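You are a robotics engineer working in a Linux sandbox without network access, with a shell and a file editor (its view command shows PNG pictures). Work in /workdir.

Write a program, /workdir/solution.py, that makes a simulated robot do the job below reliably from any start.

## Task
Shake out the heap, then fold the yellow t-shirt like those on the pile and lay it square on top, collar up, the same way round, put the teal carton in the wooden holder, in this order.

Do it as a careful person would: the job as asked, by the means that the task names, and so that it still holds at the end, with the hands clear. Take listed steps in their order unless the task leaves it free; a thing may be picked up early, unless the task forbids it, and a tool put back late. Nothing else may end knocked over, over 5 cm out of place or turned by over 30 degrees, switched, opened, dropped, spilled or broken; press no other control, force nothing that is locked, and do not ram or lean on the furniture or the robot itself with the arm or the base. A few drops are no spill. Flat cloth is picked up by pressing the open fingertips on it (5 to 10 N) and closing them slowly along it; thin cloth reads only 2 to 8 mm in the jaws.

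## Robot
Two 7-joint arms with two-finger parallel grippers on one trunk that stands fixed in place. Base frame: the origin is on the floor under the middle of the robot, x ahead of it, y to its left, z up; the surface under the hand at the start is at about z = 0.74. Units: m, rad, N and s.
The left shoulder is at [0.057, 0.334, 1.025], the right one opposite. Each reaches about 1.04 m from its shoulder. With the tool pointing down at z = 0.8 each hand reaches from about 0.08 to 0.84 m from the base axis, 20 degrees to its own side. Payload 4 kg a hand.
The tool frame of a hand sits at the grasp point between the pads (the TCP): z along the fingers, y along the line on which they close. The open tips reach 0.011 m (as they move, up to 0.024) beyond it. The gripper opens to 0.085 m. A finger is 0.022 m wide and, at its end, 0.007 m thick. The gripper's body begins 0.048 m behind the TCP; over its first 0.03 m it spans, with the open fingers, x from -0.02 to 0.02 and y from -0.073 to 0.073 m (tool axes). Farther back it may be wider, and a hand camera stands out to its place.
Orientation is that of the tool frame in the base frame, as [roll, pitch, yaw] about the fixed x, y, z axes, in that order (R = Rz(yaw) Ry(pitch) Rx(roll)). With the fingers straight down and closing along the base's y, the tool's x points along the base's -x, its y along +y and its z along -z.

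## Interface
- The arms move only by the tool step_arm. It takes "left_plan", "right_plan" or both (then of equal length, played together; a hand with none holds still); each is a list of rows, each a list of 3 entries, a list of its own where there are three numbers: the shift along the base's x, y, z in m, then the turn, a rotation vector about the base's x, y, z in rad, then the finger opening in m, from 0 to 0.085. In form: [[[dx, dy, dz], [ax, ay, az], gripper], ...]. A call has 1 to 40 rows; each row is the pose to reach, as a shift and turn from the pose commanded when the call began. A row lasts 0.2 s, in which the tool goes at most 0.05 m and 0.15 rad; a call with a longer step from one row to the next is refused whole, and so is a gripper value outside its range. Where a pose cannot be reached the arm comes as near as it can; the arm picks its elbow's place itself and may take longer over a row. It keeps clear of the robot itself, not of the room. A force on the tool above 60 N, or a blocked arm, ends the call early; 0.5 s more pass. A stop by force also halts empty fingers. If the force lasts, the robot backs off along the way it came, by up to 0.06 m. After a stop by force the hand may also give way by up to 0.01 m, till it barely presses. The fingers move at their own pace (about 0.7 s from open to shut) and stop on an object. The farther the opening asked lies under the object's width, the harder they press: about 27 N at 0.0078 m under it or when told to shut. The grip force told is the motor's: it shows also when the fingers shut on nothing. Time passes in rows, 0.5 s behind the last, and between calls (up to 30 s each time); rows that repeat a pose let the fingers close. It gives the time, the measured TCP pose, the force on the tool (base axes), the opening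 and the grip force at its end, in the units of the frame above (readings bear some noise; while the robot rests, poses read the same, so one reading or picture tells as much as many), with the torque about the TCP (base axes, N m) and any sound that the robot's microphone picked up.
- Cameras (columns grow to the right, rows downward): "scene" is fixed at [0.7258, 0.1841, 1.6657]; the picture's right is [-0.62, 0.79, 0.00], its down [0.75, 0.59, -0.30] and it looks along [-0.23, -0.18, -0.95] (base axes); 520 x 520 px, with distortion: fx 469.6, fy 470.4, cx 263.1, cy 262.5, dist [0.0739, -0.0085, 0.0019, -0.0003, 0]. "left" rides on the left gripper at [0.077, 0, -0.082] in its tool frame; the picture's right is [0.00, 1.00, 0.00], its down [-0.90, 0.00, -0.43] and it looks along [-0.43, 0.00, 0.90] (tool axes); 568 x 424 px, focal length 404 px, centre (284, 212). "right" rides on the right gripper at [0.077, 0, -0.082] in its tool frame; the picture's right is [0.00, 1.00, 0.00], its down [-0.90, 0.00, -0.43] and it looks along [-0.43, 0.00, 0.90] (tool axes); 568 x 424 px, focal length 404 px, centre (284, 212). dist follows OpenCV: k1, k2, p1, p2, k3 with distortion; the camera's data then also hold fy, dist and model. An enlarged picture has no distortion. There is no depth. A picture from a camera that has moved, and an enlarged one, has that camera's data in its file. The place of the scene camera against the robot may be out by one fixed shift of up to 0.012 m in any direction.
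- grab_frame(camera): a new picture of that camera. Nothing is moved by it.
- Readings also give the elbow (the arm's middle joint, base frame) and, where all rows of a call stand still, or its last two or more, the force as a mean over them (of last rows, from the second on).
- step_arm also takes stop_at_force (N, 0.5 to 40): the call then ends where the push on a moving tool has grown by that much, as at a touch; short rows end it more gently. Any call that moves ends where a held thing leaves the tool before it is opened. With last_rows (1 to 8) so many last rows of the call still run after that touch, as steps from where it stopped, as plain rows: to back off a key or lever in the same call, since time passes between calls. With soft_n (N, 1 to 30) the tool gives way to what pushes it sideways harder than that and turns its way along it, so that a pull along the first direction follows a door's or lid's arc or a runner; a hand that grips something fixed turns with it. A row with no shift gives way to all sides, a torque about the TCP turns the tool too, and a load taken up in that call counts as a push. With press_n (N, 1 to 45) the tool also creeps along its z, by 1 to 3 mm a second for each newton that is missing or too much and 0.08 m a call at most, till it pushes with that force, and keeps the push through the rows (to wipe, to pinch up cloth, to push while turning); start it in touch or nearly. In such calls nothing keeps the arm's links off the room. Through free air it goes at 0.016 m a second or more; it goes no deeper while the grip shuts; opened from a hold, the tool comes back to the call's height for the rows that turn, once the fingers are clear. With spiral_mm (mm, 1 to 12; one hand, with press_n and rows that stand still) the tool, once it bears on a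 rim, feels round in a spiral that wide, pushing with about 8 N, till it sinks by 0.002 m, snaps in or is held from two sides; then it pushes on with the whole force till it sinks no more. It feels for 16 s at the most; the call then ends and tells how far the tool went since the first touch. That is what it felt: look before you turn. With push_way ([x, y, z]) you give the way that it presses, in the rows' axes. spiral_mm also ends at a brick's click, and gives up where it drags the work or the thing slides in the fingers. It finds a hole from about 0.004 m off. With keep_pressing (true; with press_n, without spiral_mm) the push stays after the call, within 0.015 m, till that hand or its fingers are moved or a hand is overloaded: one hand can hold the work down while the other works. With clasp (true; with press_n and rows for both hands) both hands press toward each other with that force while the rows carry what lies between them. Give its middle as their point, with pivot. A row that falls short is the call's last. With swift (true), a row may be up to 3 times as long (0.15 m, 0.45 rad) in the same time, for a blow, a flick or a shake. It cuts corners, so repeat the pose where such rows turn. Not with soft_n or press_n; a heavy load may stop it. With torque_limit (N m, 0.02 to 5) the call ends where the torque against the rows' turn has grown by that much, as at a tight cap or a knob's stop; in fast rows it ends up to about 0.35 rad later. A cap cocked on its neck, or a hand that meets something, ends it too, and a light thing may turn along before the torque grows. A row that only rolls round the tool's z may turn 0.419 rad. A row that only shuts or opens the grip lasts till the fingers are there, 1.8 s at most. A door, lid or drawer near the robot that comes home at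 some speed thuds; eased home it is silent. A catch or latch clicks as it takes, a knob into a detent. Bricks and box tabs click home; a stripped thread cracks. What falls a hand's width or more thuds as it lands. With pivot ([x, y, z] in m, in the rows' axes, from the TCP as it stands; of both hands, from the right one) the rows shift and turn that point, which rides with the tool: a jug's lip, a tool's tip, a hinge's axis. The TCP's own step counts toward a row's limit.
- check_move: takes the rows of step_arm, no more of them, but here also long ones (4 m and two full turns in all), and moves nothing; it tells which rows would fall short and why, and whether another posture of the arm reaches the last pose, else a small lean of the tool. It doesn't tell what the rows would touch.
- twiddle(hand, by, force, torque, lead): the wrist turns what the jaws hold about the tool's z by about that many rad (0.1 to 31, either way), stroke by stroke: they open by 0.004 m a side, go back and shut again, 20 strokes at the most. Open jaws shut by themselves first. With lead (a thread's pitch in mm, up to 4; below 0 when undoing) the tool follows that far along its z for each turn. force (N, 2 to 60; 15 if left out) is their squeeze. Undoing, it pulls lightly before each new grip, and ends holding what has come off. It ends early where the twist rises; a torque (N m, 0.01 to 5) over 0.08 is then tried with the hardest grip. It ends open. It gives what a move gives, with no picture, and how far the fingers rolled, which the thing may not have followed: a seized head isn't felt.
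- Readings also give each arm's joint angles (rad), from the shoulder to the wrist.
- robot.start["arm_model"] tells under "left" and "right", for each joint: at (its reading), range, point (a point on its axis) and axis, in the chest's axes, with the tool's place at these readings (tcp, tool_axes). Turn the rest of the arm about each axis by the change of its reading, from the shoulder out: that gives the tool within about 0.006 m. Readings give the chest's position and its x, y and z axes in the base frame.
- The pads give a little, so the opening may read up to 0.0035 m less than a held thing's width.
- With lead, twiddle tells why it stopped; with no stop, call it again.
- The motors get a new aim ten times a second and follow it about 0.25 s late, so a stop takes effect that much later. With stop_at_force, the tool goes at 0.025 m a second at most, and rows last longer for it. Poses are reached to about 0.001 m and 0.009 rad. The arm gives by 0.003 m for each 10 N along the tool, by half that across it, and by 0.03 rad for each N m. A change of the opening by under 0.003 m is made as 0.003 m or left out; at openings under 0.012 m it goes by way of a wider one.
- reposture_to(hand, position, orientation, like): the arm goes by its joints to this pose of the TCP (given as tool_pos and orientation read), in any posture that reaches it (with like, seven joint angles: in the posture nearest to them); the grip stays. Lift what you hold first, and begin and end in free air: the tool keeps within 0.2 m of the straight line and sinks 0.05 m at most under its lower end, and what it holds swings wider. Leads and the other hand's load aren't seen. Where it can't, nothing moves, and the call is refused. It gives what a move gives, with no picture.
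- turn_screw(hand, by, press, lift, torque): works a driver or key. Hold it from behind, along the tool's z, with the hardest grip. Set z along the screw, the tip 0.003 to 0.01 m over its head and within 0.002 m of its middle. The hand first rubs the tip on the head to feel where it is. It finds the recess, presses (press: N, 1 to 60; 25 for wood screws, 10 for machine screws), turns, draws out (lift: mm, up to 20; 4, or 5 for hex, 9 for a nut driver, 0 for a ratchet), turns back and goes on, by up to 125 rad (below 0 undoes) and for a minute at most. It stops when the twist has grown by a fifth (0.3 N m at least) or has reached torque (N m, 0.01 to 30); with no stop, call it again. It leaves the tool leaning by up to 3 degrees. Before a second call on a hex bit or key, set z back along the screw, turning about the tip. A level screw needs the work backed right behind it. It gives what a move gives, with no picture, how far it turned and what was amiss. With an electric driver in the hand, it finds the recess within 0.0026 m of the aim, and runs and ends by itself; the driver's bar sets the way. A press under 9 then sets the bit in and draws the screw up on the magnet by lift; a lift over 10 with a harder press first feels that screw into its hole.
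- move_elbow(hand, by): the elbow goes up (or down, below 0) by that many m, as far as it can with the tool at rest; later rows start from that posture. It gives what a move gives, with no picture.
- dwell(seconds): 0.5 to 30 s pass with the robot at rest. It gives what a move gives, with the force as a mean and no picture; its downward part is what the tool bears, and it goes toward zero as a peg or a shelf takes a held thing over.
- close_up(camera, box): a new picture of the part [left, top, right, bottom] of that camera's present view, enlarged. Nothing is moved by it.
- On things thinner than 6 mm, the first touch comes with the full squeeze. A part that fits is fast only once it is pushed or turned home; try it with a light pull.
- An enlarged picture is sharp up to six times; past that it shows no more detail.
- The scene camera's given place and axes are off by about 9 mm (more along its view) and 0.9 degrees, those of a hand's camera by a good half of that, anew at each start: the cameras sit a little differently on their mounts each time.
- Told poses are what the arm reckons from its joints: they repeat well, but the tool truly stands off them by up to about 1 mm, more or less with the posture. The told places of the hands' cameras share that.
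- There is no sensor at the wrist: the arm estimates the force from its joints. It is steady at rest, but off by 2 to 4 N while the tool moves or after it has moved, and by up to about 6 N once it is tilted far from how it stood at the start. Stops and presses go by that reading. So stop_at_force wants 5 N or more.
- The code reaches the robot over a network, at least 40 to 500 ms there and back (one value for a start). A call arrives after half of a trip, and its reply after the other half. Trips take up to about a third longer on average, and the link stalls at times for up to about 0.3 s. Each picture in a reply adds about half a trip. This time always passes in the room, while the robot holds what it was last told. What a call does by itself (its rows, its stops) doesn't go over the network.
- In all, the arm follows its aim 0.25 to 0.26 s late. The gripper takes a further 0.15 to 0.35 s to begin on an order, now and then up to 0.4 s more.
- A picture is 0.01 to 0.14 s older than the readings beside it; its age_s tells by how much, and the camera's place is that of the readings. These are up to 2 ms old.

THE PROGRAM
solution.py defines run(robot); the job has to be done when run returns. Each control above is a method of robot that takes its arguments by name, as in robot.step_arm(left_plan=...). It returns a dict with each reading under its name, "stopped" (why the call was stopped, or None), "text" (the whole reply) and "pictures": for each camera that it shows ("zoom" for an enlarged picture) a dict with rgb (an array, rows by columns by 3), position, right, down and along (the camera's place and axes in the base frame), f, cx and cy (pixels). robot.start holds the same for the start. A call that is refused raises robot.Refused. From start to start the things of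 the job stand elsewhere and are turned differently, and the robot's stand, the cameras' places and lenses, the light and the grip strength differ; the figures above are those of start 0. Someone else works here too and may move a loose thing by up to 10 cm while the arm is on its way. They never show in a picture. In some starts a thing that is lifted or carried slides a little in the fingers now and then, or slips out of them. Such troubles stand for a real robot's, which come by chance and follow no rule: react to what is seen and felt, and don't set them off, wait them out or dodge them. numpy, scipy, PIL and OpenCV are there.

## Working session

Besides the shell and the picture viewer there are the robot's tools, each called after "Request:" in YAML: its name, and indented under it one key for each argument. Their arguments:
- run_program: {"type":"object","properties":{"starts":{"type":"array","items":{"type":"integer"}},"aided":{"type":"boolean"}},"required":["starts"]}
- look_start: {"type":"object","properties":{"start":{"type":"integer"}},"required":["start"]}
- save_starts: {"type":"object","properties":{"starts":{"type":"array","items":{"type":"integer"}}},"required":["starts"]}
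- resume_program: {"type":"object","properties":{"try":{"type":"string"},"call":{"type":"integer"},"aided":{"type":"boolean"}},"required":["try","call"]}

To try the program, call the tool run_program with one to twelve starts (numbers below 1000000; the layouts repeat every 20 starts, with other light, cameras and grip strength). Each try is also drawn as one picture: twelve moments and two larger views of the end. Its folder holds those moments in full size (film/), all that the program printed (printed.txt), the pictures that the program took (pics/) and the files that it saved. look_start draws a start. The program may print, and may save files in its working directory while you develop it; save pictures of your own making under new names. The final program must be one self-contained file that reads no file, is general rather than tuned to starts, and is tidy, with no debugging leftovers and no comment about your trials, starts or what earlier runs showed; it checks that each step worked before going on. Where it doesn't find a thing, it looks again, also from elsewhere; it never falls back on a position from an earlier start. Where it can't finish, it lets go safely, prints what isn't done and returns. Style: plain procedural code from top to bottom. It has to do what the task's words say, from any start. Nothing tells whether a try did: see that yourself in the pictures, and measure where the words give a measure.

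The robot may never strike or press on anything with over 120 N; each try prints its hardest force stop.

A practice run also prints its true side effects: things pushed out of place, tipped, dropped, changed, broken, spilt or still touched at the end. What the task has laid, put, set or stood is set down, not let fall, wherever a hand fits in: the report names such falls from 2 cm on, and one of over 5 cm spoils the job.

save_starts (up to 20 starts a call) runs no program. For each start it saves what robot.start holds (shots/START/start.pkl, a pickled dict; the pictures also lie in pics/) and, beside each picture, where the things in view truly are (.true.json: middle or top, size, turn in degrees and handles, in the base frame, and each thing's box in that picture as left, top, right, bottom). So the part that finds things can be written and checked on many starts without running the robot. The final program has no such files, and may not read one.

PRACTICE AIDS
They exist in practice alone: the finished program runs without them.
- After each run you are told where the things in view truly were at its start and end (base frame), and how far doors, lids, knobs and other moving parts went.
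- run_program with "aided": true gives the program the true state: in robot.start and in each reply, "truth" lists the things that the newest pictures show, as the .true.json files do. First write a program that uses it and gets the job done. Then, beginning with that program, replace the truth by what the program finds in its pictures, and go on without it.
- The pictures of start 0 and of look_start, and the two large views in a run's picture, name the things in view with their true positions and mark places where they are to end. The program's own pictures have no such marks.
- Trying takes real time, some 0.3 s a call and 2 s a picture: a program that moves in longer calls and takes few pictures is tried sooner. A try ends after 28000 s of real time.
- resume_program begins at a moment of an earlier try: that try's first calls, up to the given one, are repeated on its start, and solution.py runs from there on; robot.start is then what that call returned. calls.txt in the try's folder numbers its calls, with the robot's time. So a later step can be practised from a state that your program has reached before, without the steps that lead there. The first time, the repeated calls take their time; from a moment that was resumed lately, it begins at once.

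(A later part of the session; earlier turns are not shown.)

```bash
cd /workdir && sed -n 1,420p solution.py
```

```text
"""Shake out a t-shirt, fold it, lay it on its pile, then put the carton in its holder."""
import itertools

import cv2
import numpy as np
from scipy import ndimage, optimize
from scipy.spatial.transform import Rotation

TABLE = 0.74
UP = np.array([0.0, 0.0, 1.0])
HANDS = ("left", "right")
SIDE = {"left": 1, "right": -1}
SHOULDER = {hand: np.array([0.06, 0.334 * SIDE[hand], 1.025]) for hand in HANDS}
UPPER_ARM, FOREARM, WRIST_TO_TCP, TIP = 0.421, 0.314, 0.309, 0.02
ELBOW_UP = [0.0, 0.3, 0.0, 1.6, 0.0, 1.1, 0.0]
CAMERA_PLACE, CAMERA_LOOKS = np.array([0.077, 0.0, -0.082]), np.array([-0.43, 0.0, 0.903])
OPEN = 0.085
CLOTH_IN_JAWS = 0.0009

# The top view: rows run toward the robot, columns to its right.
PIXEL = 0.002
VIEW_X, VIEW_Y = (0.40, 1.10), (-0.50, 0.70)

bot = {}


class Failed(Exception):
    """The job cannot be finished."""


class Mishap(Exception):
    """A step went wrong and has to be done again."""


# ---------------------------------------------------------------- geometry

def unit(v):
    return np.asarray(v, float) / max(np.linalg.norm(v), 1e-9)


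def heading(angle):
    return np.array([np.cos(angle), np.sin(angle)])


def bearing(v):
    return np.arctan2(v[1], v[0])


def wrap(angle, period=2 * np.pi):
    return (angle + period / 2) % period - period / 2


def left_of(v):
    return np.array([-v[1], v[0]])


def at(xy, height):
    return np.array([xy[0], xy[1], TABLE + height])


def turn(vector):
    return Rotation.from_rotvec(vector).as_matrix()


def angle_between(axes, others):
    return Rotation.from_matrix(axes @ others.T).magnitude()


def aim(yaw, tilt=0.0, toward=None):
    """Tool axes: fingers down, camera on the side of yaw, then the tips swung toward a bearing."""
    toward = yaw if toward is None else toward
    swing = turn(tilt * np.array([np.sin(toward), -np.cos(toward), 0.0]))
    return swing @ turn(yaw * UP) @ np.diag([1.0, -1.0, -1.0])


def outward(hand, point):
    return bearing(point[:2] - SHOULDER[hand][:2])


def arm_joints(hand, point, axes):
    """Elbow and wrist for a tool pose with the elbow up, or None where the arm does not reach."""
    wrist = point - WRIST_TO_TCP * axes[:, 2]
    span = wrist - SHOULDER[hand]
    length = np.linalg.norm(span)
    if not 0.27 < length < 0.715:
        return None
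    rise = np.arcsin(span[2] / length) + np.arccos(
        (length ** 2 + UPPER_ARM ** 2 - FOREARM ** 2) / (2 * length * UPPER_ARM))
    elbow = SHOULDER[hand] + UPPER_ARM * np.append(np.cos(rise) * unit(span[:2]), np.sin(rise))
    return (elbow, wrist) if rise < 1.45 and unit(wrist - elbow) @ axes[:, 2] > np.cos(1.9) else None


def within_reach(hand, point, axes):
    """The pose, swung about the fingertips as little as it takes for the arm to reach it."""
    tip = point + TIP * axes[:, 2]
    swing = unit(np.cross(axes[:, 2], tip - SHOULDER[hand]))
    for angle in sorted(0.02 * np.arange(-40, 80), key=abs):
        swung = turn(angle * swing) @ axes
        if arm_joints(hand, tip - TIP * swung[:, 2], swung):
            return tip - TIP * swung[:, 2], swung
    return point, axes


def arm_balls(hand, point, axes):
    """Centres and radii of balls that cover the hand, its camera and the arm."""
    joints = arm_joints(hand, point, axes)
    if joints is None:
        return None
    elbow, wrist = joints
    on_tool = np.array([[0, 0, 0, 0.025], [0, 0.04, -0.06, 0.03], [0, -0.04, -0.06, 0.03], [0.077, 0, -0.1, 0.035],
                        [0, 0, -0.12, 0.045], [0.05, 0, -0.17, 0.05], [0, 0, -0.21, 0.05], [0, 0, -0.26, 0.055]])
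    links = np.vstack([np.linspace(wrist, elbow, 6), np.linspace(elbow, SHOULDER[hand], 6)])
    return np.vstack([point + on_tool[:, :3] @ axes.T, links]), np.append(on_tool[:, 3], np.full(12, 0.06))


def arm_gap(poses):
    """Least distance between the two arms at these poses; below zero where they meet or do not reach."""
    balls = [arm_balls(hand, *poses[hand][:2]) for hand in poses]
    if any(b is None for b in balls):
        return -1.0
    if len(balls) == 1:
        return 1.0
    (a, ra), (b, rb) = balls
    return (np.linalg.norm(a[:, None] - b[None], axis=2) - ra[:, None] - rb[None]).min()


def clear_axes(points, yaws):
    """Tool axes for hands at these points, tilted as little as reach and the gap between the arms allow."""
    combos = [(0.0, {})]
    for hand, point in points.items():
        options = []
        for veer in (0.0, 0.5, 1.0):
            toward = outward(hand, point) - SIDE[hand] * veer
            tilts = [t for t in np.arange(0, 1.5, 0.1) if arm_joints(hand, point, aim(yaws[hand], t, toward))]
            options += [(t + 0.1 * veer, aim(yaws[hand], t, toward)) for t in tilts[:7:2]]
        options = options or [(9.0, within_reach(hand, point, aim(yaws[hand]))[1])]
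        combos = [(cost + more, {**chosen, hand: (point, axes)}) for cost, chosen in combos for more, axes in options]
    widest = None
    for _, chosen in sorted(combos, key=lambda combo: combo[0]):
        gap = arm_gap(chosen)
        if widest is None or gap > widest[0]:
            widest = gap, chosen
        if gap > 0.035:
            break
    return {hand: pose[1] for hand, pose in widest[1].items()}


# ---------------------------------------------------------------- moving

def place(hand):
    return np.array(bot["reading"][hand + "_tool_pos"], float)


def attitude(hand):
    return Rotation.from_euler("xyz", bot["reading"][hand + "_orientation"]).as_matrix()


def jaws(hand):
    return bot["reading"][hand + "_opening"]


def holds_cloth(hand):
    return bot["goal"][hand][2] < 0.002 and jaws(hand) > CLOTH_IN_JAWS


def holds_solid(hand):
    return jaws(hand) > bot["goal"][hand][2] + 0.003


def subdivide(stations, longest, widest):
    """Rows of {hand: (point, axes, opening)} from the first station through the others, in bounded steps."""
    rows = []
    for start, end in zip(stations, stations[1:]):
        legs = {hand: (end[hand][0] - start[hand][0], Rotation.from_matrix(end[hand][1] @ start[hand][1].T).as_rotvec())
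                for hand in end}
        count = max(max(np.linalg.norm(way) / longest, np.linalg.norm(spin) / widest, 1) for way, spin in legs.values())
        for share in np.linspace(0, 1, int(np.ceil(count)) + 1)[1:]:
            rows.append({hand: (start[hand][0] + share * way, turn(share * spin) @ start[hand][1], end[hand][2])
                         for hand, (way, spin) in legs.items()})
    return rows


def off_pose(hand, point, axes):
    return np.linalg.norm(place(hand) - point) > 0.01 or angle_between(attitude(hand), axes) > 0.1


def move(paths, pace=0.045, rest=0, insist=False, **options):
    """Take each hand through its (point, axes, opening) stations, in step; None keeps a value.

    A way on which the arms would meet is not begun; with insist, it is left to the robot to keep them apart.
    Gives why the move ended early, or None.
    """
    paths = {hand: path if isinstance(path, list) else [path] for hand, path in paths.items()}
    stations = [{hand: bot["goal"][hand] for hand in paths}]
    for k in range(max(map(len, paths.values()))):
        stations.append({hand: [old if new is None else new for old, new in zip(stations[-1][hand], path[:k + 1][-1])]
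                         for hand, path in paths.items()})
    swift = pace > 0.05
    rows = [{hand: (*within_reach(hand, *pose[:2]), pose[2]) for hand, pose in row.items()}
            for row in subdivide(stations, pace, 0.26 if swift else 0.12)]
    rows += rows[-1:] * (rest + swift)
    if swift:
        options["swift"] = True
    gaps = [arm_gap({**bot["goal"], **row}) for row in [{}] + rows]
    if not insist and any(-1 < gap < min(0, gaps[0]) - 0.01 for gap in gaps):
        raise Mishap("the arms would meet")
    while rows:
        rows = subdivide([bot["goal"]] + rows, *((0.148, 0.4) if swift else (0.049, 0.148)))
        batch, rows, plans = rows[:40], rows[40:], {}
        for hand in paths:
            point, axes, _ = bot["goal"][hand]
            plans[hand + "_plan"] = [
                [(p - point).tolist(), Rotation.from_matrix(a @ axes.T).as_rotvec().tolist(), float(opening)]
                for p, a, opening in (row[hand] for row in batch)]
        bot["reading"] = bot["robot"].step_arm(**plans, **options)
        stopped = bot["reading"]["stopped"]
        if not stopped and "press_n" not in options and any(off_pose(hand, *batch[-1][hand][:2]) for hand in paths):
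            bot["reading"] = bot["robot"].dwell(seconds=0.5)
        for hand, (point, axes, opening) in batch[-1].items():
            if "press_n" in options:
                point = place(hand) - 0.0003 * options["press_n"] * UP
            elif stopped or off_pose(hand, point, axes):
                if not stopped and np.linalg.norm(place(hand) - point) > 0.025:
                    stopped = "the arm fell short"
                point, axes = place(hand), attitude(hand)
            bot["goal"][hand] = point, axes, opening
        if stopped:
            return stopped
    return None


def shift(hands, by, opening=None, **options):
    return move({hand: (bot["goal"][hand][0] + by, None, opening) for hand in hands}, **options)


def rest_pose(hand):
    return np.array([0.52, 0.35 * SIDE[hand], 1.03]), aim(0, 0.15), OPEN


def go_to_rest(hands=HANDS):
    move({hand: rest_pose(hand) for hand in hands}, insist=True)


def settle_posture(hand):
    """Bring a hand to its rest pose with the elbow up and the last joint in mid range; both hands must be empty."""
    point, axes, _ = rest_pose(hand)
    for _ in range(2):
        try:
            bot["reading"] = bot["robot"].reposture_to(hand=hand, position=point.tolist(), like=ELBOW_UP,
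                                                       orientation=Rotation.from_matrix(axes).as_euler("xyz").tolist())
            bot["goal"][hand] = place(hand), attitude(hand), bot["goal"][hand][2]
            return
        except bot["robot"].Refused:
            go_to_rest()


def begin(robot):
    bot.update(robot=robot, reading=robot.start, mount=np.zeros(6), dice=np.random.default_rng(0))
    bot["grips used"] = []
    bot["goal"] = {hand: (place(hand), attitude(hand), min(jaws(hand), OPEN)) for hand in HANDS}


# ---------------------------------------------------------------- seeing

def picture(camera="left"):
    """A new picture; the place of the left hand's camera is corrected for how it sits on its mount."""
    reply = bot["robot"].grab_frame(camera=camera)
    shot, mount = reply["pictures"][camera], bot["mount"] * (camera == "left")
    axes = np.column_stack([shot["right"], shot["down"], shot["along"]])
    return {**shot, "position": shot["position"] + axes @ mount[:3], "axes": axes @ turn(mount[3:])}


def look_from(spot, height, yaw=0.0, tilt=0.45):
    """Take a picture with the camera at this height and aimed at the spot; both hands must be empty."""
    for hand in HANDS:
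        joints = bot["reading"][hand + "_joint angles"]
        if abs(joints[0]) > 2.4 or min(joints[1], joints[3], joints[5] + 0.2) < 0 or abs(joints[6]) > 2.8:
            settle_posture(hand)
    axes = aim(yaw, tilt)
    along = axes @ CAMERA_LOOKS
    point = at(spot, 0) + height / along[2] * along - axes @ CAMERA_PLACE
    move({"left": (point, axes, OPEN), "right": rest_pose("right")}, pace=0.09, rest=1)
    return picture()


def matched_rays(shots):
    """(pair of pictures, pair of rays in the camera's axes) for the features that two pictures share."""
    sift = cv2.SIFT_create(contrastThreshold=0.015)
    found = [sift.detectAndCompute(cv2.cvtColor(shot["rgb"], cv2.COLOR_RGB2GRAY), None) for shot in shots]
    for pair in itertools.combinations([k for k in range(len(shots)) if len(found[k][0]) > 1], 2):
        for best, second in cv2.BFMatcher().knnMatch(*(found[k][1] for k in pair), k=2):
            if best.distance < 0.8 * second.distance:
                pixels = [found[k][0][i].pt for k, i in zip(pair, (best.queryIdx, best.trainIdx))]
                yield pair, [unit([u - shots[k]["cx"], v - shots[k]["cy"], shots[k]["f"]])
                             for k, (u, v) in zip(pair, pixels)]


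def calibrate(spot):
    """Find how the camera sits on its mount: the rays to one thing from different attitudes must meet."""
    shots = [look_from(spot, *view) for view in ((0.46, 1.3, 0.45), (0.3, 0.8, 0.2), (0.36, 0, 0.1), (0.5, 0, 0.5),
                                                 (0.4, -1.2, 0.5), (0.26, -1.5, 0.1))]
    matches = list(matched_rays(shots))
    if len(matches) < 50:
        return
    pairs, rays = map(np.array, zip(*matches))
    origins, axes = (np.array([shot[key] for shot in shots])[pairs] for key in ("position", "axes"))

    def cast(mount):
        return origins + axes @ mount[:3], np.einsum("nkij,nkj->nki", axes @ turn(mount[3:]), rays)

    def gaps(mount):
        starts, ways = cast(mount)
        normals = np.cross(ways[:, 0], ways[:, 1])
        return np.sum(normals * (starts[:, 0] - starts[:, 1]), axis=1) / (np.linalg.norm(normals, axis=1) + 1e-6)

    mount = np.zeros(6)
    starts, ways = cast(mount)
    spots = starts + ways * ((TABLE + 0.03 - starts[..., 2]) / ways[..., 2])[..., None]
    on_table = np.linalg.norm(spots[:, 0] - spots[:, 1], axis=1) < 0.05
    for scale in (0.008, 0.004, 0.002, 0.001, 0.0005, 0.0005):
        weights = on_table / (1 + (gaps(mount) / scale) ** 2)
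        mount = optimize.least_squares(lambda m: np.concatenate([weights * gaps(m), 0.2 * m[:3], 0.1 * m[3:]]), mount).x
    if abs(mount).max() < 0.05:
        bot["mount"] = mount


def project(shot, points):
    right, down, depth = np.moveaxis((points - shot["position"]) @ shot["axes"], -1, 0)
    depth = np.maximum(depth, 1e-3)
    return shot["cx"] + shot["f"] * right / depth, shot["cy"] + shot["f"] * down / depth


def to_table(pixels):
    """Top view pixels (column, row) as places (x, y)."""
    return np.array([VIEW_X[1], VIEW_Y[1]]) - PIXEL * np.asarray(pixels, float)[..., ::-1]


def to_view(places):
    return ((np.array([VIEW_X[1], VIEW_Y[1]]) - np.asarray(places)) / PIXEL)[..., ::-1]


def view_grid():
    rows, columns = np.mgrid[:round(np.ptp(VIEW_X) / PIXEL), :round(np.ptp(VIEW_Y) / PIXEL)]
    return to_table(np.dstack([columns, rows]))


GRID = view_grid()


def top_view(shot, height=0.003):
    """The picture as seen from straight above, true at this height, with the table made neutral grey."""
    u, v = project(shot, np.dstack([GRID, np.full(GRID.shape[:2], TABLE + height)]))
    view = cv2.remap(shot["rgb"].astype(np.float32), u.astype(np.float32), v.astype(np.float32), cv2.INTER_LINEAR)
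    return view / table_white(shot)


def table_white(shot):
    """The colour of the lit table; its cast is taken from the parts that are not overexposed."""
    colours = np.maximum(shot["rgb"][::4, ::4].reshape(-1, 3), 1).astype(np.float32)
    pale = colours[np.ptp(colours, axis=1) < 0.25 * colours.max(axis=1)]
    sound = pale[pale.max(axis=1) < 252]
    if len(sound) < 50:
        return np.float32(255)
    bright = sound[sound[:, 1] >= 0.85 * np.percentile(sound[:, 1], 97)]
    return np.median(bright / bright[:, 1:2], axis=0) * np.float32(np.percentile(pale[:, 1], 80))


def hsv(view):
    return cv2.split(cv2.cvtColor(cv2.GaussianBlur(view, (0, 0), 0.7), cv2.COLOR_RGB2HSV))


def yellow(view):
    hue, saturation, value = hsv(view)
    return (hue > 35) & (hue < 60) & (saturation > 0.48) & (value > 0.08)


def disc(radius):
    size = 2 * max(round(radius / PIXEL), 1) + 1
    return cv2.getStructuringElement(cv2.MORPH_ELLIPSE, (size, size))


def blobs(mask, least_area):
    """The filled connected parts of a mask, the largest first."""
    labels, _ = ndimage.label(cv2.morphologyEx(mask.astype(np.uint8), cv2.MORPH_OPEN, disc(0.002)))
    sizes = np.bincount(labels.ravel())[1:] * PIXEL ** 2
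    return [ndimage.binary_fill_holes(labels == k + 1) for k in np.argsort(-sizes) if sizes[k] >= least_area]


def area(mask):
    return mask.sum() * PIXEL ** 2


def outline(mask):
    contours, _ = cv2.findContours(mask.astype(np.uint8), cv2.RETR_EXTERNAL, cv2.CHAIN_APPROX_NONE)
    return to_table(max(contours, key=len)[:, 0])


def nearest_edge(mask, spot):
    edge = outline(mask)
    return edge[np.linalg.norm(edge - spot, axis=1).argmin()]


def farthest(mask, way):
    if not mask.any():
        raise Mishap("the shirt is not where it was")
    reach = GRID[mask] @ way
    return GRID[mask][reach > reach.max() - 0.002].mean(axis=0)


def sample(image, places):
    pixels = to_view(places)
    return ndimage.map_coordinates(image.astype(np.float32), [pixels[..., 1], pixels[..., 0]], order=1,
                                   mode="nearest")


# ---------------------------------------------------------------- handling cloth

LAY_Y = -0.07
PINCH = 0.035
```

```bash
cd /workdir && sed -n 420,860p solution.py
```

```text
# The way (x, height, pitch) of hands that lay a hanging shirt out, and the way that the left one then leaves.
TOWARD_ROBOT = (((0.93, 0.46, 0.6), (0.93, 0.37, 0.6), (0.73, 0.21, 0.7), (0.545, 0.07, 0.75), (0.54, 0.025, 0.75)),
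                (-0.03, 0.02))
AWAY_FROM_ROBOT = (((0.46, 0.5, 0.0), (0.47, 0.42, 0.0), (0.685, 0.23, 0.2), (0.875, 0.07, 0.5), (0.9, 0.025, 0.6)),
                   (0.005, 0.045))


def fingertips(axes, opening):
    """From the TCP to the lowest edge of the fingertips."""
    return axes @ [-0.011 * np.clip(8 * axes[2, 0], -1, 1), 0, 0.024 - 0.013 * (opening / OPEN) ** 2]


def holding(point, axes):
    """The station of a shut hand that has its cloth at this point."""
    return point - TIP * axes[:, 2], axes, None


def held(hand):
    point, axes, _ = bot["goal"][hand]
    return point + TIP * axes[:, 2]


def carry(paths, **options):
    """Move hands that hold cloth, and make sure that they get there and still hold it."""
    stopped = move(paths, **options)
    if not all(holds_cloth(hand) for hand in paths):
        raise Mishap("the cloth slipped")
    if stopped and "stop_at_force" not in options:
        raise Mishap("an arm was held up")


def pinch_poses(hand, spot, across, yaw_cost):
    """Reachable (cost, point, axes, yaw) to pinch a spot with the jaws closing along across, the best first."""
    poses = []
    spot = spot if len(spot) == 3 else at(spot, 0)
    for yaw in outward(hand, spot) + np.arange(-2.4, 2.41, 0.15):
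        twist = wrap(yaw - bearing(across) - np.pi / 2, np.pi)
        for tilt in np.arange(-0.4, 1.01, 0.1):
            axes = aim(yaw, tilt)
            point = spot - fingertips(axes, PINCH)
            cost = twist ** 2 + (0.6 if tilt > 0 else 1.2) * tilt ** 2 + yaw_cost(yaw)
            if cost < 5 and abs(yaw) < 2.9 and arm_joints(hand, point, axes):
                poses.append((cost, point, axes, yaw))
    return sorted(poses, key=lambda pose: pose[0])


def facing(angle):
    """The cost of a yaw for a hand that is to have its camera on the side of this bearing."""
    return lambda yaw: np.inf if abs(yaw - angle) > np.pi / 2 else 0.0


def plan_pinch(spots):
    """(cost, {hand: (point, axes, yaw)}) for {hand: (spot, across, yaw cost)} with the arms clear of each other."""
    combos = [(0.0, {})]
    for hand in spots:
        poses = pinch_poses(hand, *spots[hand])
        poses = poses[:80] + poses[80::5]
        combos = [(cost + pose[0], {**chosen, hand: pose[1:]}) for cost, chosen in combos for pose in poses]
    for cost, chosen in sorted(combos, key=lambda combo: combo[0])[:8000]:
        if arm_gap(chosen) > 0.03 and arm_gap({hand: within_reach(hand, point + 0.07 * UP, axes)
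                                               for hand, (point, axes, _) in chosen.items()}) > 0.028:
            return cost, chosen
    return np.inf, None


def pinch(poses, least=CLOTH_IN_JAWS):
    """Press the open fingertips on the cloth and close them along it; tells whether each hand holds this much of it."""
    if poses is None:
        raise Mishap("the cloth is out of reach")
    over = {hand: rest_pose(hand) for hand in HANDS}
    for hand, (point, axes, _) in poses.items():
        over[hand] = [(point + offset, axes, PINCH) for offset in ([0, 0.05 * SIDE[hand], 0.14], 0.07 * UP)]
    try:
        move(over, pace=0.09)
    except Mishap:
        go_to_rest()
        move(over, pace=0.09)
    move({hand: (pose[0] + 0.005 * UP, pose[1], None) for hand, pose in poses.items()}, pace=0.03, stop_at_force=20)
    move({hand: [(None, None, PINCH), (None, None, 0.0)] for hand in poses}, press_n=7, push_way=[0, 0, -1])
    if all(jaws(hand) > least for hand in poses):
        return True
    let_go({hand: np.zeros(2) for hand in poses})
    return False


def let_go(away):
    """Open the jaws and leave the way given for each hand, then upward."""
    move({hand: (None, None, 0.03) for hand in away})
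    move({hand: [(bot["goal"][hand][0] + np.append(way, height), None, None) for height in (0.015, 0.08)]
          for hand, way in away.items()})


def shake(hands):
    """Jerk the hanging shirt up and down, to and fro."""
    jerks = [np.array([0.05, 0, -0.09]), np.array([0.05, 0, -0.09]), np.zeros(3), np.zeros(3)] * 3
    carry({hand: [(bot["goal"][hand][0] + jerk, None, None) for jerk in jerks] for hand in hands}, pace=0.14)


def trail_out(hand, nearest=0.51):
    """Let the shirt hang from one hand, shake it, and lay it out lengthwise until the hand is this near."""
    start, end = np.array([0.87, LAY_Y + 0.15 * SIDE[hand]]), np.array([nearest, LAY_Y - 0.13 * SIDE[hand]])
    axes = aim(0, 0.3)
    carry({hand: [holding(at(held(hand), 0.57), axes), holding(at(start - [0.1, 0], 0.58), axes)]})
    shake([hand])
    carry({hand: [holding(at(start, 0.48), axes), holding(at(end, 0.02), axes)]})
    let_go({hand: 0.04 * unit(end - start)})


def lift_path(ends, yaws):
    """Stations that lift two held spots and swing them round to face the robot, and the hands' yaws at the end."""
    line, middle = ends["left"] - ends["right"], (ends["left"] + ends["right"]) / 2
    swing = wrap(np.pi / 2 - bearing(line))
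    last = {hand: np.copysign(np.pi / 2, yaws[hand] + swing) for hand in HANDS}
    paths = {hand: [] for hand in HANDS}
    for share, height in ((0, 0.12), (0.25, 0.24), (0.5, 0.34), (0.75, 0.44), (1, 0.52)):
        centre = middle + share * (np.array([0.68, LAY_Y]) - middle)
        half = 0.47 * np.linalg.norm(line) * heading(bearing(line) + share * swing)
        points = {hand: at(centre + SIDE[hand] * half, height) for hand in HANDS}
        axes = clear_axes(points, {hand: yaws[hand] + share * (last[hand] - yaws[hand]) for hand in HANDS})
        for hand in HANDS:
            paths[hand].append(holding(points[hand], axes[hand]))
    return paths, last


def hang(poses):
    """Lift the shirt by two points so that it faces the robot, and pull it taut; gives the hands' yaws."""
    width = np.linalg.norm(held("left") - held("right"))
    paths, yaws = lift_path({hand: held(hand)[:2] for hand in HANDS}, {hand: poses[hand][2] for hand in HANDS})
    carry(paths)
    carry({hand: (bot["goal"][hand][0] + [0, SIDE[hand] * (0.54 - width) / 2, 0], None, None) for hand in HANDS},
          pace=0.003, stop_at_force=5)
    carry({hand: (bot["goal"][hand][0] - [0, SIDE[hand] * 0.006, 0], None, None) for hand in HANDS})
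    return yaws


def lay_out(poses, way, leave):
    """Hang the shirt from two pinched points, shake it and lay it out."""
    yaws = hang(poses)
    shake(HANDS)
    width = held("left")[1] - held("right")[1]
    paths = {}
    for hand in HANDS:
        inward = aim(yaws[hand], 0.4 if yaws[hand] * SIDE[hand] < 0 else 0.15, -SIDE[hand] * np.pi / 2)
        paths[hand] = [holding(at([x, LAY_Y + SIDE[hand] * width / 2], height), turn([0, -pitch, 0]) @ inward)
                       for x, height, pitch in way]
    carry(paths, pace=0.04)
    let_go({hand: np.multiply(leave, [1, SIDE[hand]]) for hand in HANDS})


def recover():
    """Free the hands after a mishap; cloth that one of them still holds up is laid on the table."""
    lifting = [hand for hand in HANDS if holds_cloth(hand) and held(hand)[2] > TABLE + 0.04][-1:]
    free = [hand for hand in HANDS if hand not in lifting]
    move({hand: (None, None, 0.04) for hand in free})
    move({hand: (bot["goal"][hand][0] + [0, 0.03 * SIDE[hand], 0.08 * (place(hand)[2] < 1.0)], None, None)
          for hand in free}, insist=True)
    go_to_rest(free)
    for hand in lifting:
        trail_out(hand, 0.56)


# ---------------------------------------------------------------- the shirt's shape

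# Half the outline of a flat t-shirt: toward the collar, to the left; the collar's tips are at zero.
LENGTH, HALF_WIDTH, PRINT_WIDTH = 0.44, 0.155, 0.11
HALF_PATTERN = np.array([[-0.013, 0], [-0.01, 0.03], [0, 0.05], [-0.05, 0.15], [-0.1, 0.235], [-0.185, 0.197],
                         [-0.18, HALF_WIDTH], [-LENGTH, HALF_WIDTH], [-LENGTH, 0]])
PATTERN = np.vstack([HALF_PATTERN, HALF_PATTERN[-2:0:-1] * [1, -1]])


def from_frame(frame, points):
    """Points given along and across a frame (x, y, angle) as places on the table."""
    along = heading(frame[2])
    return frame[:2] + np.asarray(points) @ np.array([along, left_of(along)])


def into_frame(frame, places):
    along = heading(frame[2])
    return (np.asarray(places) - frame[:2]) @ np.array([along, left_of(along)]).T


def filled(polygon):
    return cv2.fillPoly(np.zeros(GRID.shape[:2], np.uint8), [np.round(to_view(polygon)).astype(np.int32)], 1) > 0


def along_edges(polygon, step=0.008):
    return np.vstack([np.linspace(a, b, max(round(np.linalg.norm(b - a) / step), 1), endpoint=False)
                      for a, b in zip(polygon, np.roll(polygon, -1, axis=0))])


def edge_distance(mask):
    """Distance from the mask's edge, below zero inside."""
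    inside = mask.astype(np.uint8)
    return PIXEL * (cv2.distanceTransform(1 - inside, cv2.DIST_L2, 3) - cv2.distanceTransform(inside, cv2.DIST_L2, 3))


def fit_pattern(mask, angles):
    """The frame in which the flat pattern fits the mask best, and how much of the two overlaps."""
    distance, points = edge_distance(mask), along_edges(PATTERN)
    middle = GRID[mask].mean(axis=0)
    fits = []
    for angle in angles:
        frame = np.append(middle + 0.215 * heading(angle), angle)
        for scale in (0.03, 0.006):
            frame = optimize.least_squares(lambda f: sample(distance, from_frame(f, points)), frame, loss="cauchy",
                                           f_scale=scale, x_scale=[1, 1, 5], diff_step=None, max_nfev=15).x
        pattern = filled(from_frame(frame, PATTERN))
        fits.append(((pattern & mask).sum() / (pattern | mask).sum(), frame))
    return max(fits, key=lambda fit: fit[0])[::-1]


def find_shoulders(mask):
    """The frame in which collar and shoulders of the pattern fit the mask's edge best, and the mean misfit."""
    distance = edge_distance(mask)
    top = along_edges(PATTERN, 0.005)
    top = top[(top[:, 0] > -0.062) & (abs(top[:, 1]) < 0.18)]
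    weights = np.where(abs(top[:, 1]) < 0.065, 2.0, 1.0)
    chest = np.array([[along, across] for along in (-0.08, -0.11, -0.14) for across in np.linspace(-0.12, 0.12, 7)])

    def misfit(frame):
        off = np.minimum(abs(sample(distance, from_frame(frame, top))), 0.012)
        return np.average(off, weights=weights) + 0.02 * np.mean(sample(distance, from_frame(frame, chest)) > 0)

    edge = outline(mask)
    starts = []
    for k in range(0, len(edge), 5):
        angle = bearing(edge[k - 50] - edge[(k + 50) % len(edge)]) + np.pi / 2
        starts += [np.append(edge[k] + 0.01 * heading(a), a) for a in (angle, angle + np.pi)]
    fits = [optimize.least_squares(lambda f: sample(distance, from_frame(f, top)), frame, loss="cauchy", f_scale=0.005,
                                   x_scale=[1, 1, 8], max_nfev=15).x for frame in sorted(starts, key=misfit)[:12]]
    frame = min(fits, key=misfit)
    return frame, misfit(frame)


def printed(view, mask):
    """Where the print shows on the cloth: it is much less red than the rest."""
    soft = cv2.GaussianBlur(view, (0, 0), 1)
    redness = soft[..., 0] / np.maximum(soft[..., 1], 0.02)
    inner = cv2.erode(mask.astype(np.uint8), disc(0.012)) > 0
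    return inner & (redness < 0.9 * np.median(redness[mask])) & (soft[..., 1] > 0.55 * np.median(soft[mask][:, 1]))


def rectangle(length, width):
    return np.array([[1, 1], [1, -1], [-1, -1], [-1, 1]]) * [length / 2, width / 2]


def box_frame(mask, angle):
    """(frame, length, width) of the smallest box round a mask; the frame sits in the middle, turned near angle."""
    middle, _, turned = cv2.minAreaRect(outline(mask).astype(np.float32))
    frame = np.array([*middle, angle + wrap(np.radians(turned) - angle, np.pi / 2)])
    return frame, *np.ptp(into_frame(frame, outline(mask)), axis=0)


def hull_corners(mask):
    """The corners of the shirt's hull in order, each as (place, way out, share of cloth around it)."""
    hull = cv2.convexHull(outline(mask).astype(np.float32))
    found = []
    cloth = GRID[mask]
    for point in cv2.approxPolyDP(hull, 0.014, True)[:, 0].astype(float):
        near = cloth[np.linalg.norm(cloth - point, axis=1) < 0.05]
        found.append((point, unit(point - near.mean(axis=0)), len(near) * PIXEL ** 2 / (np.pi * 0.05 ** 2)))
    return found


def covered(mask, frame, polygon):
    """The share of a polygon, given in the frame, that the mask covers."""
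    return mask[filled(from_frame(frame, polygon))].mean()


# ---------------------------------------------------------------- shaking the heap out

BODY = np.array([[-0.06, 0.145], [-0.43, 0.145], [-0.43, -0.145], [-0.06, -0.145]])
SLEEVE = np.array([[-0.07, 0.16], [-0.103, 0.226], [-0.176, 0.194], [-0.17, 0.16]])
SLEEVE_TIP = np.array([-0.1, 0.235])
LEAST_PRINT = 0.0003
MOST_SHAKES = 60


def look_at_table(height=0.003):
    """Top view and mask of the loose shirt; no mask if it is not on the free part of the table."""
    for spot in ((0.645, -0.04), (0.7, 0.06)):
        shot = look_from(spot, 0.62, tilt=0.55)
        view = top_view(shot, height)
        found = blobs(yellow(view) & ~bot["board"], 0.004)
        if found:
            return view, found[0]
    return view, None


def see_shirt():
    mask = look_at_table()[1]
    if mask is None:
        raise Mishap("the shirt is not where it was")
    return mask


def edge_grip(mask, frame, point, angle, side):
    """(spot, way out) on the cloth's edge nearest to a point of the pattern's left half, or its mirror image."""
    out = heading(frame[2] + side * angle)
    return nearest_edge(mask, from_frame(frame, np.multiply(point, [1, side]))) - 0.01 * out, out


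def pair_grips(left, right):
    """The plan to pinch two (spot, way out) and hang the shirt from them without twisting it."""
    swing = wrap(np.pi / 2 - bearing(left[0] - right[0]))
    if abs(swing) > 1.95:
        return np.inf, None

    def yaw_cost(hand):
        return lambda yaw: 0.2 * (abs(yaw + swing) - np.pi / 2) ** 2 + 0.4 * ((yaw + swing) * SIDE[hand] > 0)

    cost, poses = plan_pinch({"left": (*left, yaw_cost("left")), "right": (*right, yaw_cost("right"))})
    return cost + 0.3 * swing ** 2, poses


def edge_grips(mask, one, other, turn_over):
    """The plan to take the shirt by the ends of an edge, so that it is laid with the other or the same face up."""
    lies_left = (GRID[mask].mean(axis=0) - other[0]) @ left_of(one[0] - other[0]) > 0
    return pair_grips(one, other) if lies_left == turn_over else pair_grips(other, one)


def hem_corner(mask, frame, side):
    return edge_grip(mask, frame, (-LENGTH - 0.02, HALF_WIDTH + 0.02), 2.36, side)


def hem_grips(mask, frame, turn_over):
    """The plan to take the shirt by its hem; it is then laid away from the robot, which shows the other face."""
    return edge_grips(mask, hem_corner(mask, frame, 1), hem_corner(mask, frame, -1), not turn_over)


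def shoulder_grips(mask, frame, turn_over):
    return pair_grips(*(edge_grip(mask, frame, (-0.05, 0.15), 0.47, SIDE[hand] * (1 if turn_over else -1))
                        for hand in HANDS))


def side_grips(mask, frame, turn_over):
    """The plan to take the shirt by a shoulder and the hem below it, so that it is laid crosswise."""
    sides = [(edge_grip(mask, frame, (-0.047, 0.14), 0.47, side), hem_corner(mask, frame, side)) for side in (1, -1)]
    return min((edge_grips(mask, *ends, turn_over) for ends in sides), key=lambda plan: plan[0])


def corner_grips(mask, dice):
    """The plan to take a crumpled shirt by two neighbouring corners, or a heap by one."""
    corners = [(point - 0.014 * out, out, share) for point, out, share in hull_corners(mask)]
    plans = []
    if max(np.linalg.norm(a[0] - b[0]) for a in corners for b in corners) > 0.35:
        for a, b in zip(corners, corners[1:] + corners[:1]):
            span = np.linalg.norm(a[0] - b[0])
            merit = 8 * (a[2] + b[2]) + 5 * abs(span - 0.3) + 2 * (max(a[0][0], b[0][0]) < 0.6) + dice()
            if 0.2 < span < 0.44:
                plans += [(merit + 0.2 * cost, poses)
                          for cost, poses in (pair_grips(a[:2], b[:2]), pair_grips(b[:2], a[:2]))]
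    for corner, hand in itertools.product(corners, HANDS):
        cost, poses = plan_pinch({hand: (*corner[:2], facing(0))})
        plans.append((20 + 10 * corner[2] + 0.2 * cost + 2 * (hand == "left") + dice(), poses))
    return min(plans, key=lambda plan: plan[0])


def choose_grips(mask, frame, overlap, front_up):
    """Where to take the shirt next, on the way to its lying flat, face down, with the collar toward the robot.

    A kind of grip that has been used twice in a row is passed over.
    """
    collar, misfit = (frame, 0) if overlap > 0.85 else find_shoulders(mask)
    used = bot["grips used"]
    for kind, suits, plan, fit, turn_over in (("hem", overlap > 0.78, hem_grips, frame, front_up),
                                              ("shoulders", misfit < 0.0045, shoulder_grips, collar, front_up),
                                              ("side", overlap > 0.76, side_grips, frame, front_up),
                                              ("collar", misfit < 0.0045, shoulder_grips, collar, not front_up)):
        poses = plan(mask, fit, turn_over)[1] if suits and used[-2:] != [kind, kind] else None
        if poses:
            used.append(kind)
            return poses
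    used.append("corners")
    return corner_grips(mask, lambda: bot["dice"].uniform(0, 0.3 * len(used)))[1]


def ready_frame(mask):
    """The frame of a shirt that lies open with its collar out and toward the robot, else None."""
    frame, _ = fit_pattern(mask, [np.pi])
    collar, misfit = find_shoulders(mask)
    along, across = into_frame(frame, collar[:2])
    beyond = edge_distance(filled(from_frame(frame, PATTERN)))[mask].max()
    if (abs(wrap(frame[2] - np.pi)) < 0.25 and covered(mask, frame, BODY) > 0.96 and beyond < 0.04
            and misfit < 0.0045 and abs(along) < 0.025 and abs(across) < 0.02):
        return np.append(from_frame(frame, [along, across / 2]), frame[2])
    return None


def tucked_sleeves(mask, frame):
    """The hands on whose side a sleeve does not lie out."""
    return [hand for hand in HANDS if covered(mask, frame, SLEEVE * [1, -SIDE[hand]]) < 0.85]


def shake_out():
    """Shake the shirt out until it lies face down with its collar toward the robot; gives its mask and frame."""
    for attempt in range(MOST_SHAKES - len(bot["grips used"])):
        view, mask = look_at_table()
        if mask is None:
            take_off_pile()
            continue
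        frame, overlap = fit_pattern(mask, np.arange(8) * np.pi / 4)
        front_up = area(printed(view, mask)) > LEAST_PRINT
        ready = ready_frame(mask) if attempt and overlap > 0.8 and not front_up else None
        if ready is not None and (bot["grips used"][-1:] == ["hem"] or not tucked_sleeves(mask, ready)):
            return mask, ready
        poses = choose_grips(mask, frame, overlap, front_up)
        if not pinch(poses):
            continue
        if len(poses) == 1:
            trail_out(*poses)
        else:
            lay_out(poses, *(AWAY_FROM_ROBOT if bot["grips used"][-1] == "hem" else TOWARD_ROBOT))
    raise Failed("the t-shirt would not lie flat")


# ---------------------------------------------------------------- smoothing it out

def zone(frame, along=(-1, 1), across=(-1, 1)):
    """The part of the top view between these bounds in a frame."""
    x, y = np.moveaxis(into_frame(frame, GRID), -1, 0)
    return (x > min(along)) & (x < max(along)) & (y > min(across)) & (y < max(across))


def take(mask, grips, inset, lean=0.0, least=CLOTH_IN_JAWS):
    """Pinch the shirt inside its outermost points for {hand: (zone, way out, camera's side)}.

    A lean lowers the outer finger. After a miss it looks again and goes farther in. Gives the poses and the inset.
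    """
    for deeper, enough in ((0.0, least), (0.006, least), (0.013, CLOTH_IN_JAWS)):
        _, poses = plan_pinch({hand: (farthest(mask & part, out) - (inset + deeper) * out, out, facing(side))
                               for hand, (part, out, side) in grips.items()})
        poses = poses and {hand: (point, turn(lean * np.append(left_of(grips[hand][1]), 0)) @ axes, yaw)
                           for hand, (point, axes, yaw) in poses.items()}
        if pinch(poses, enough):
            return poses, inset + deeper
        mask = see_shirt()
    raise Mishap("the cloth will not be pinched")
```

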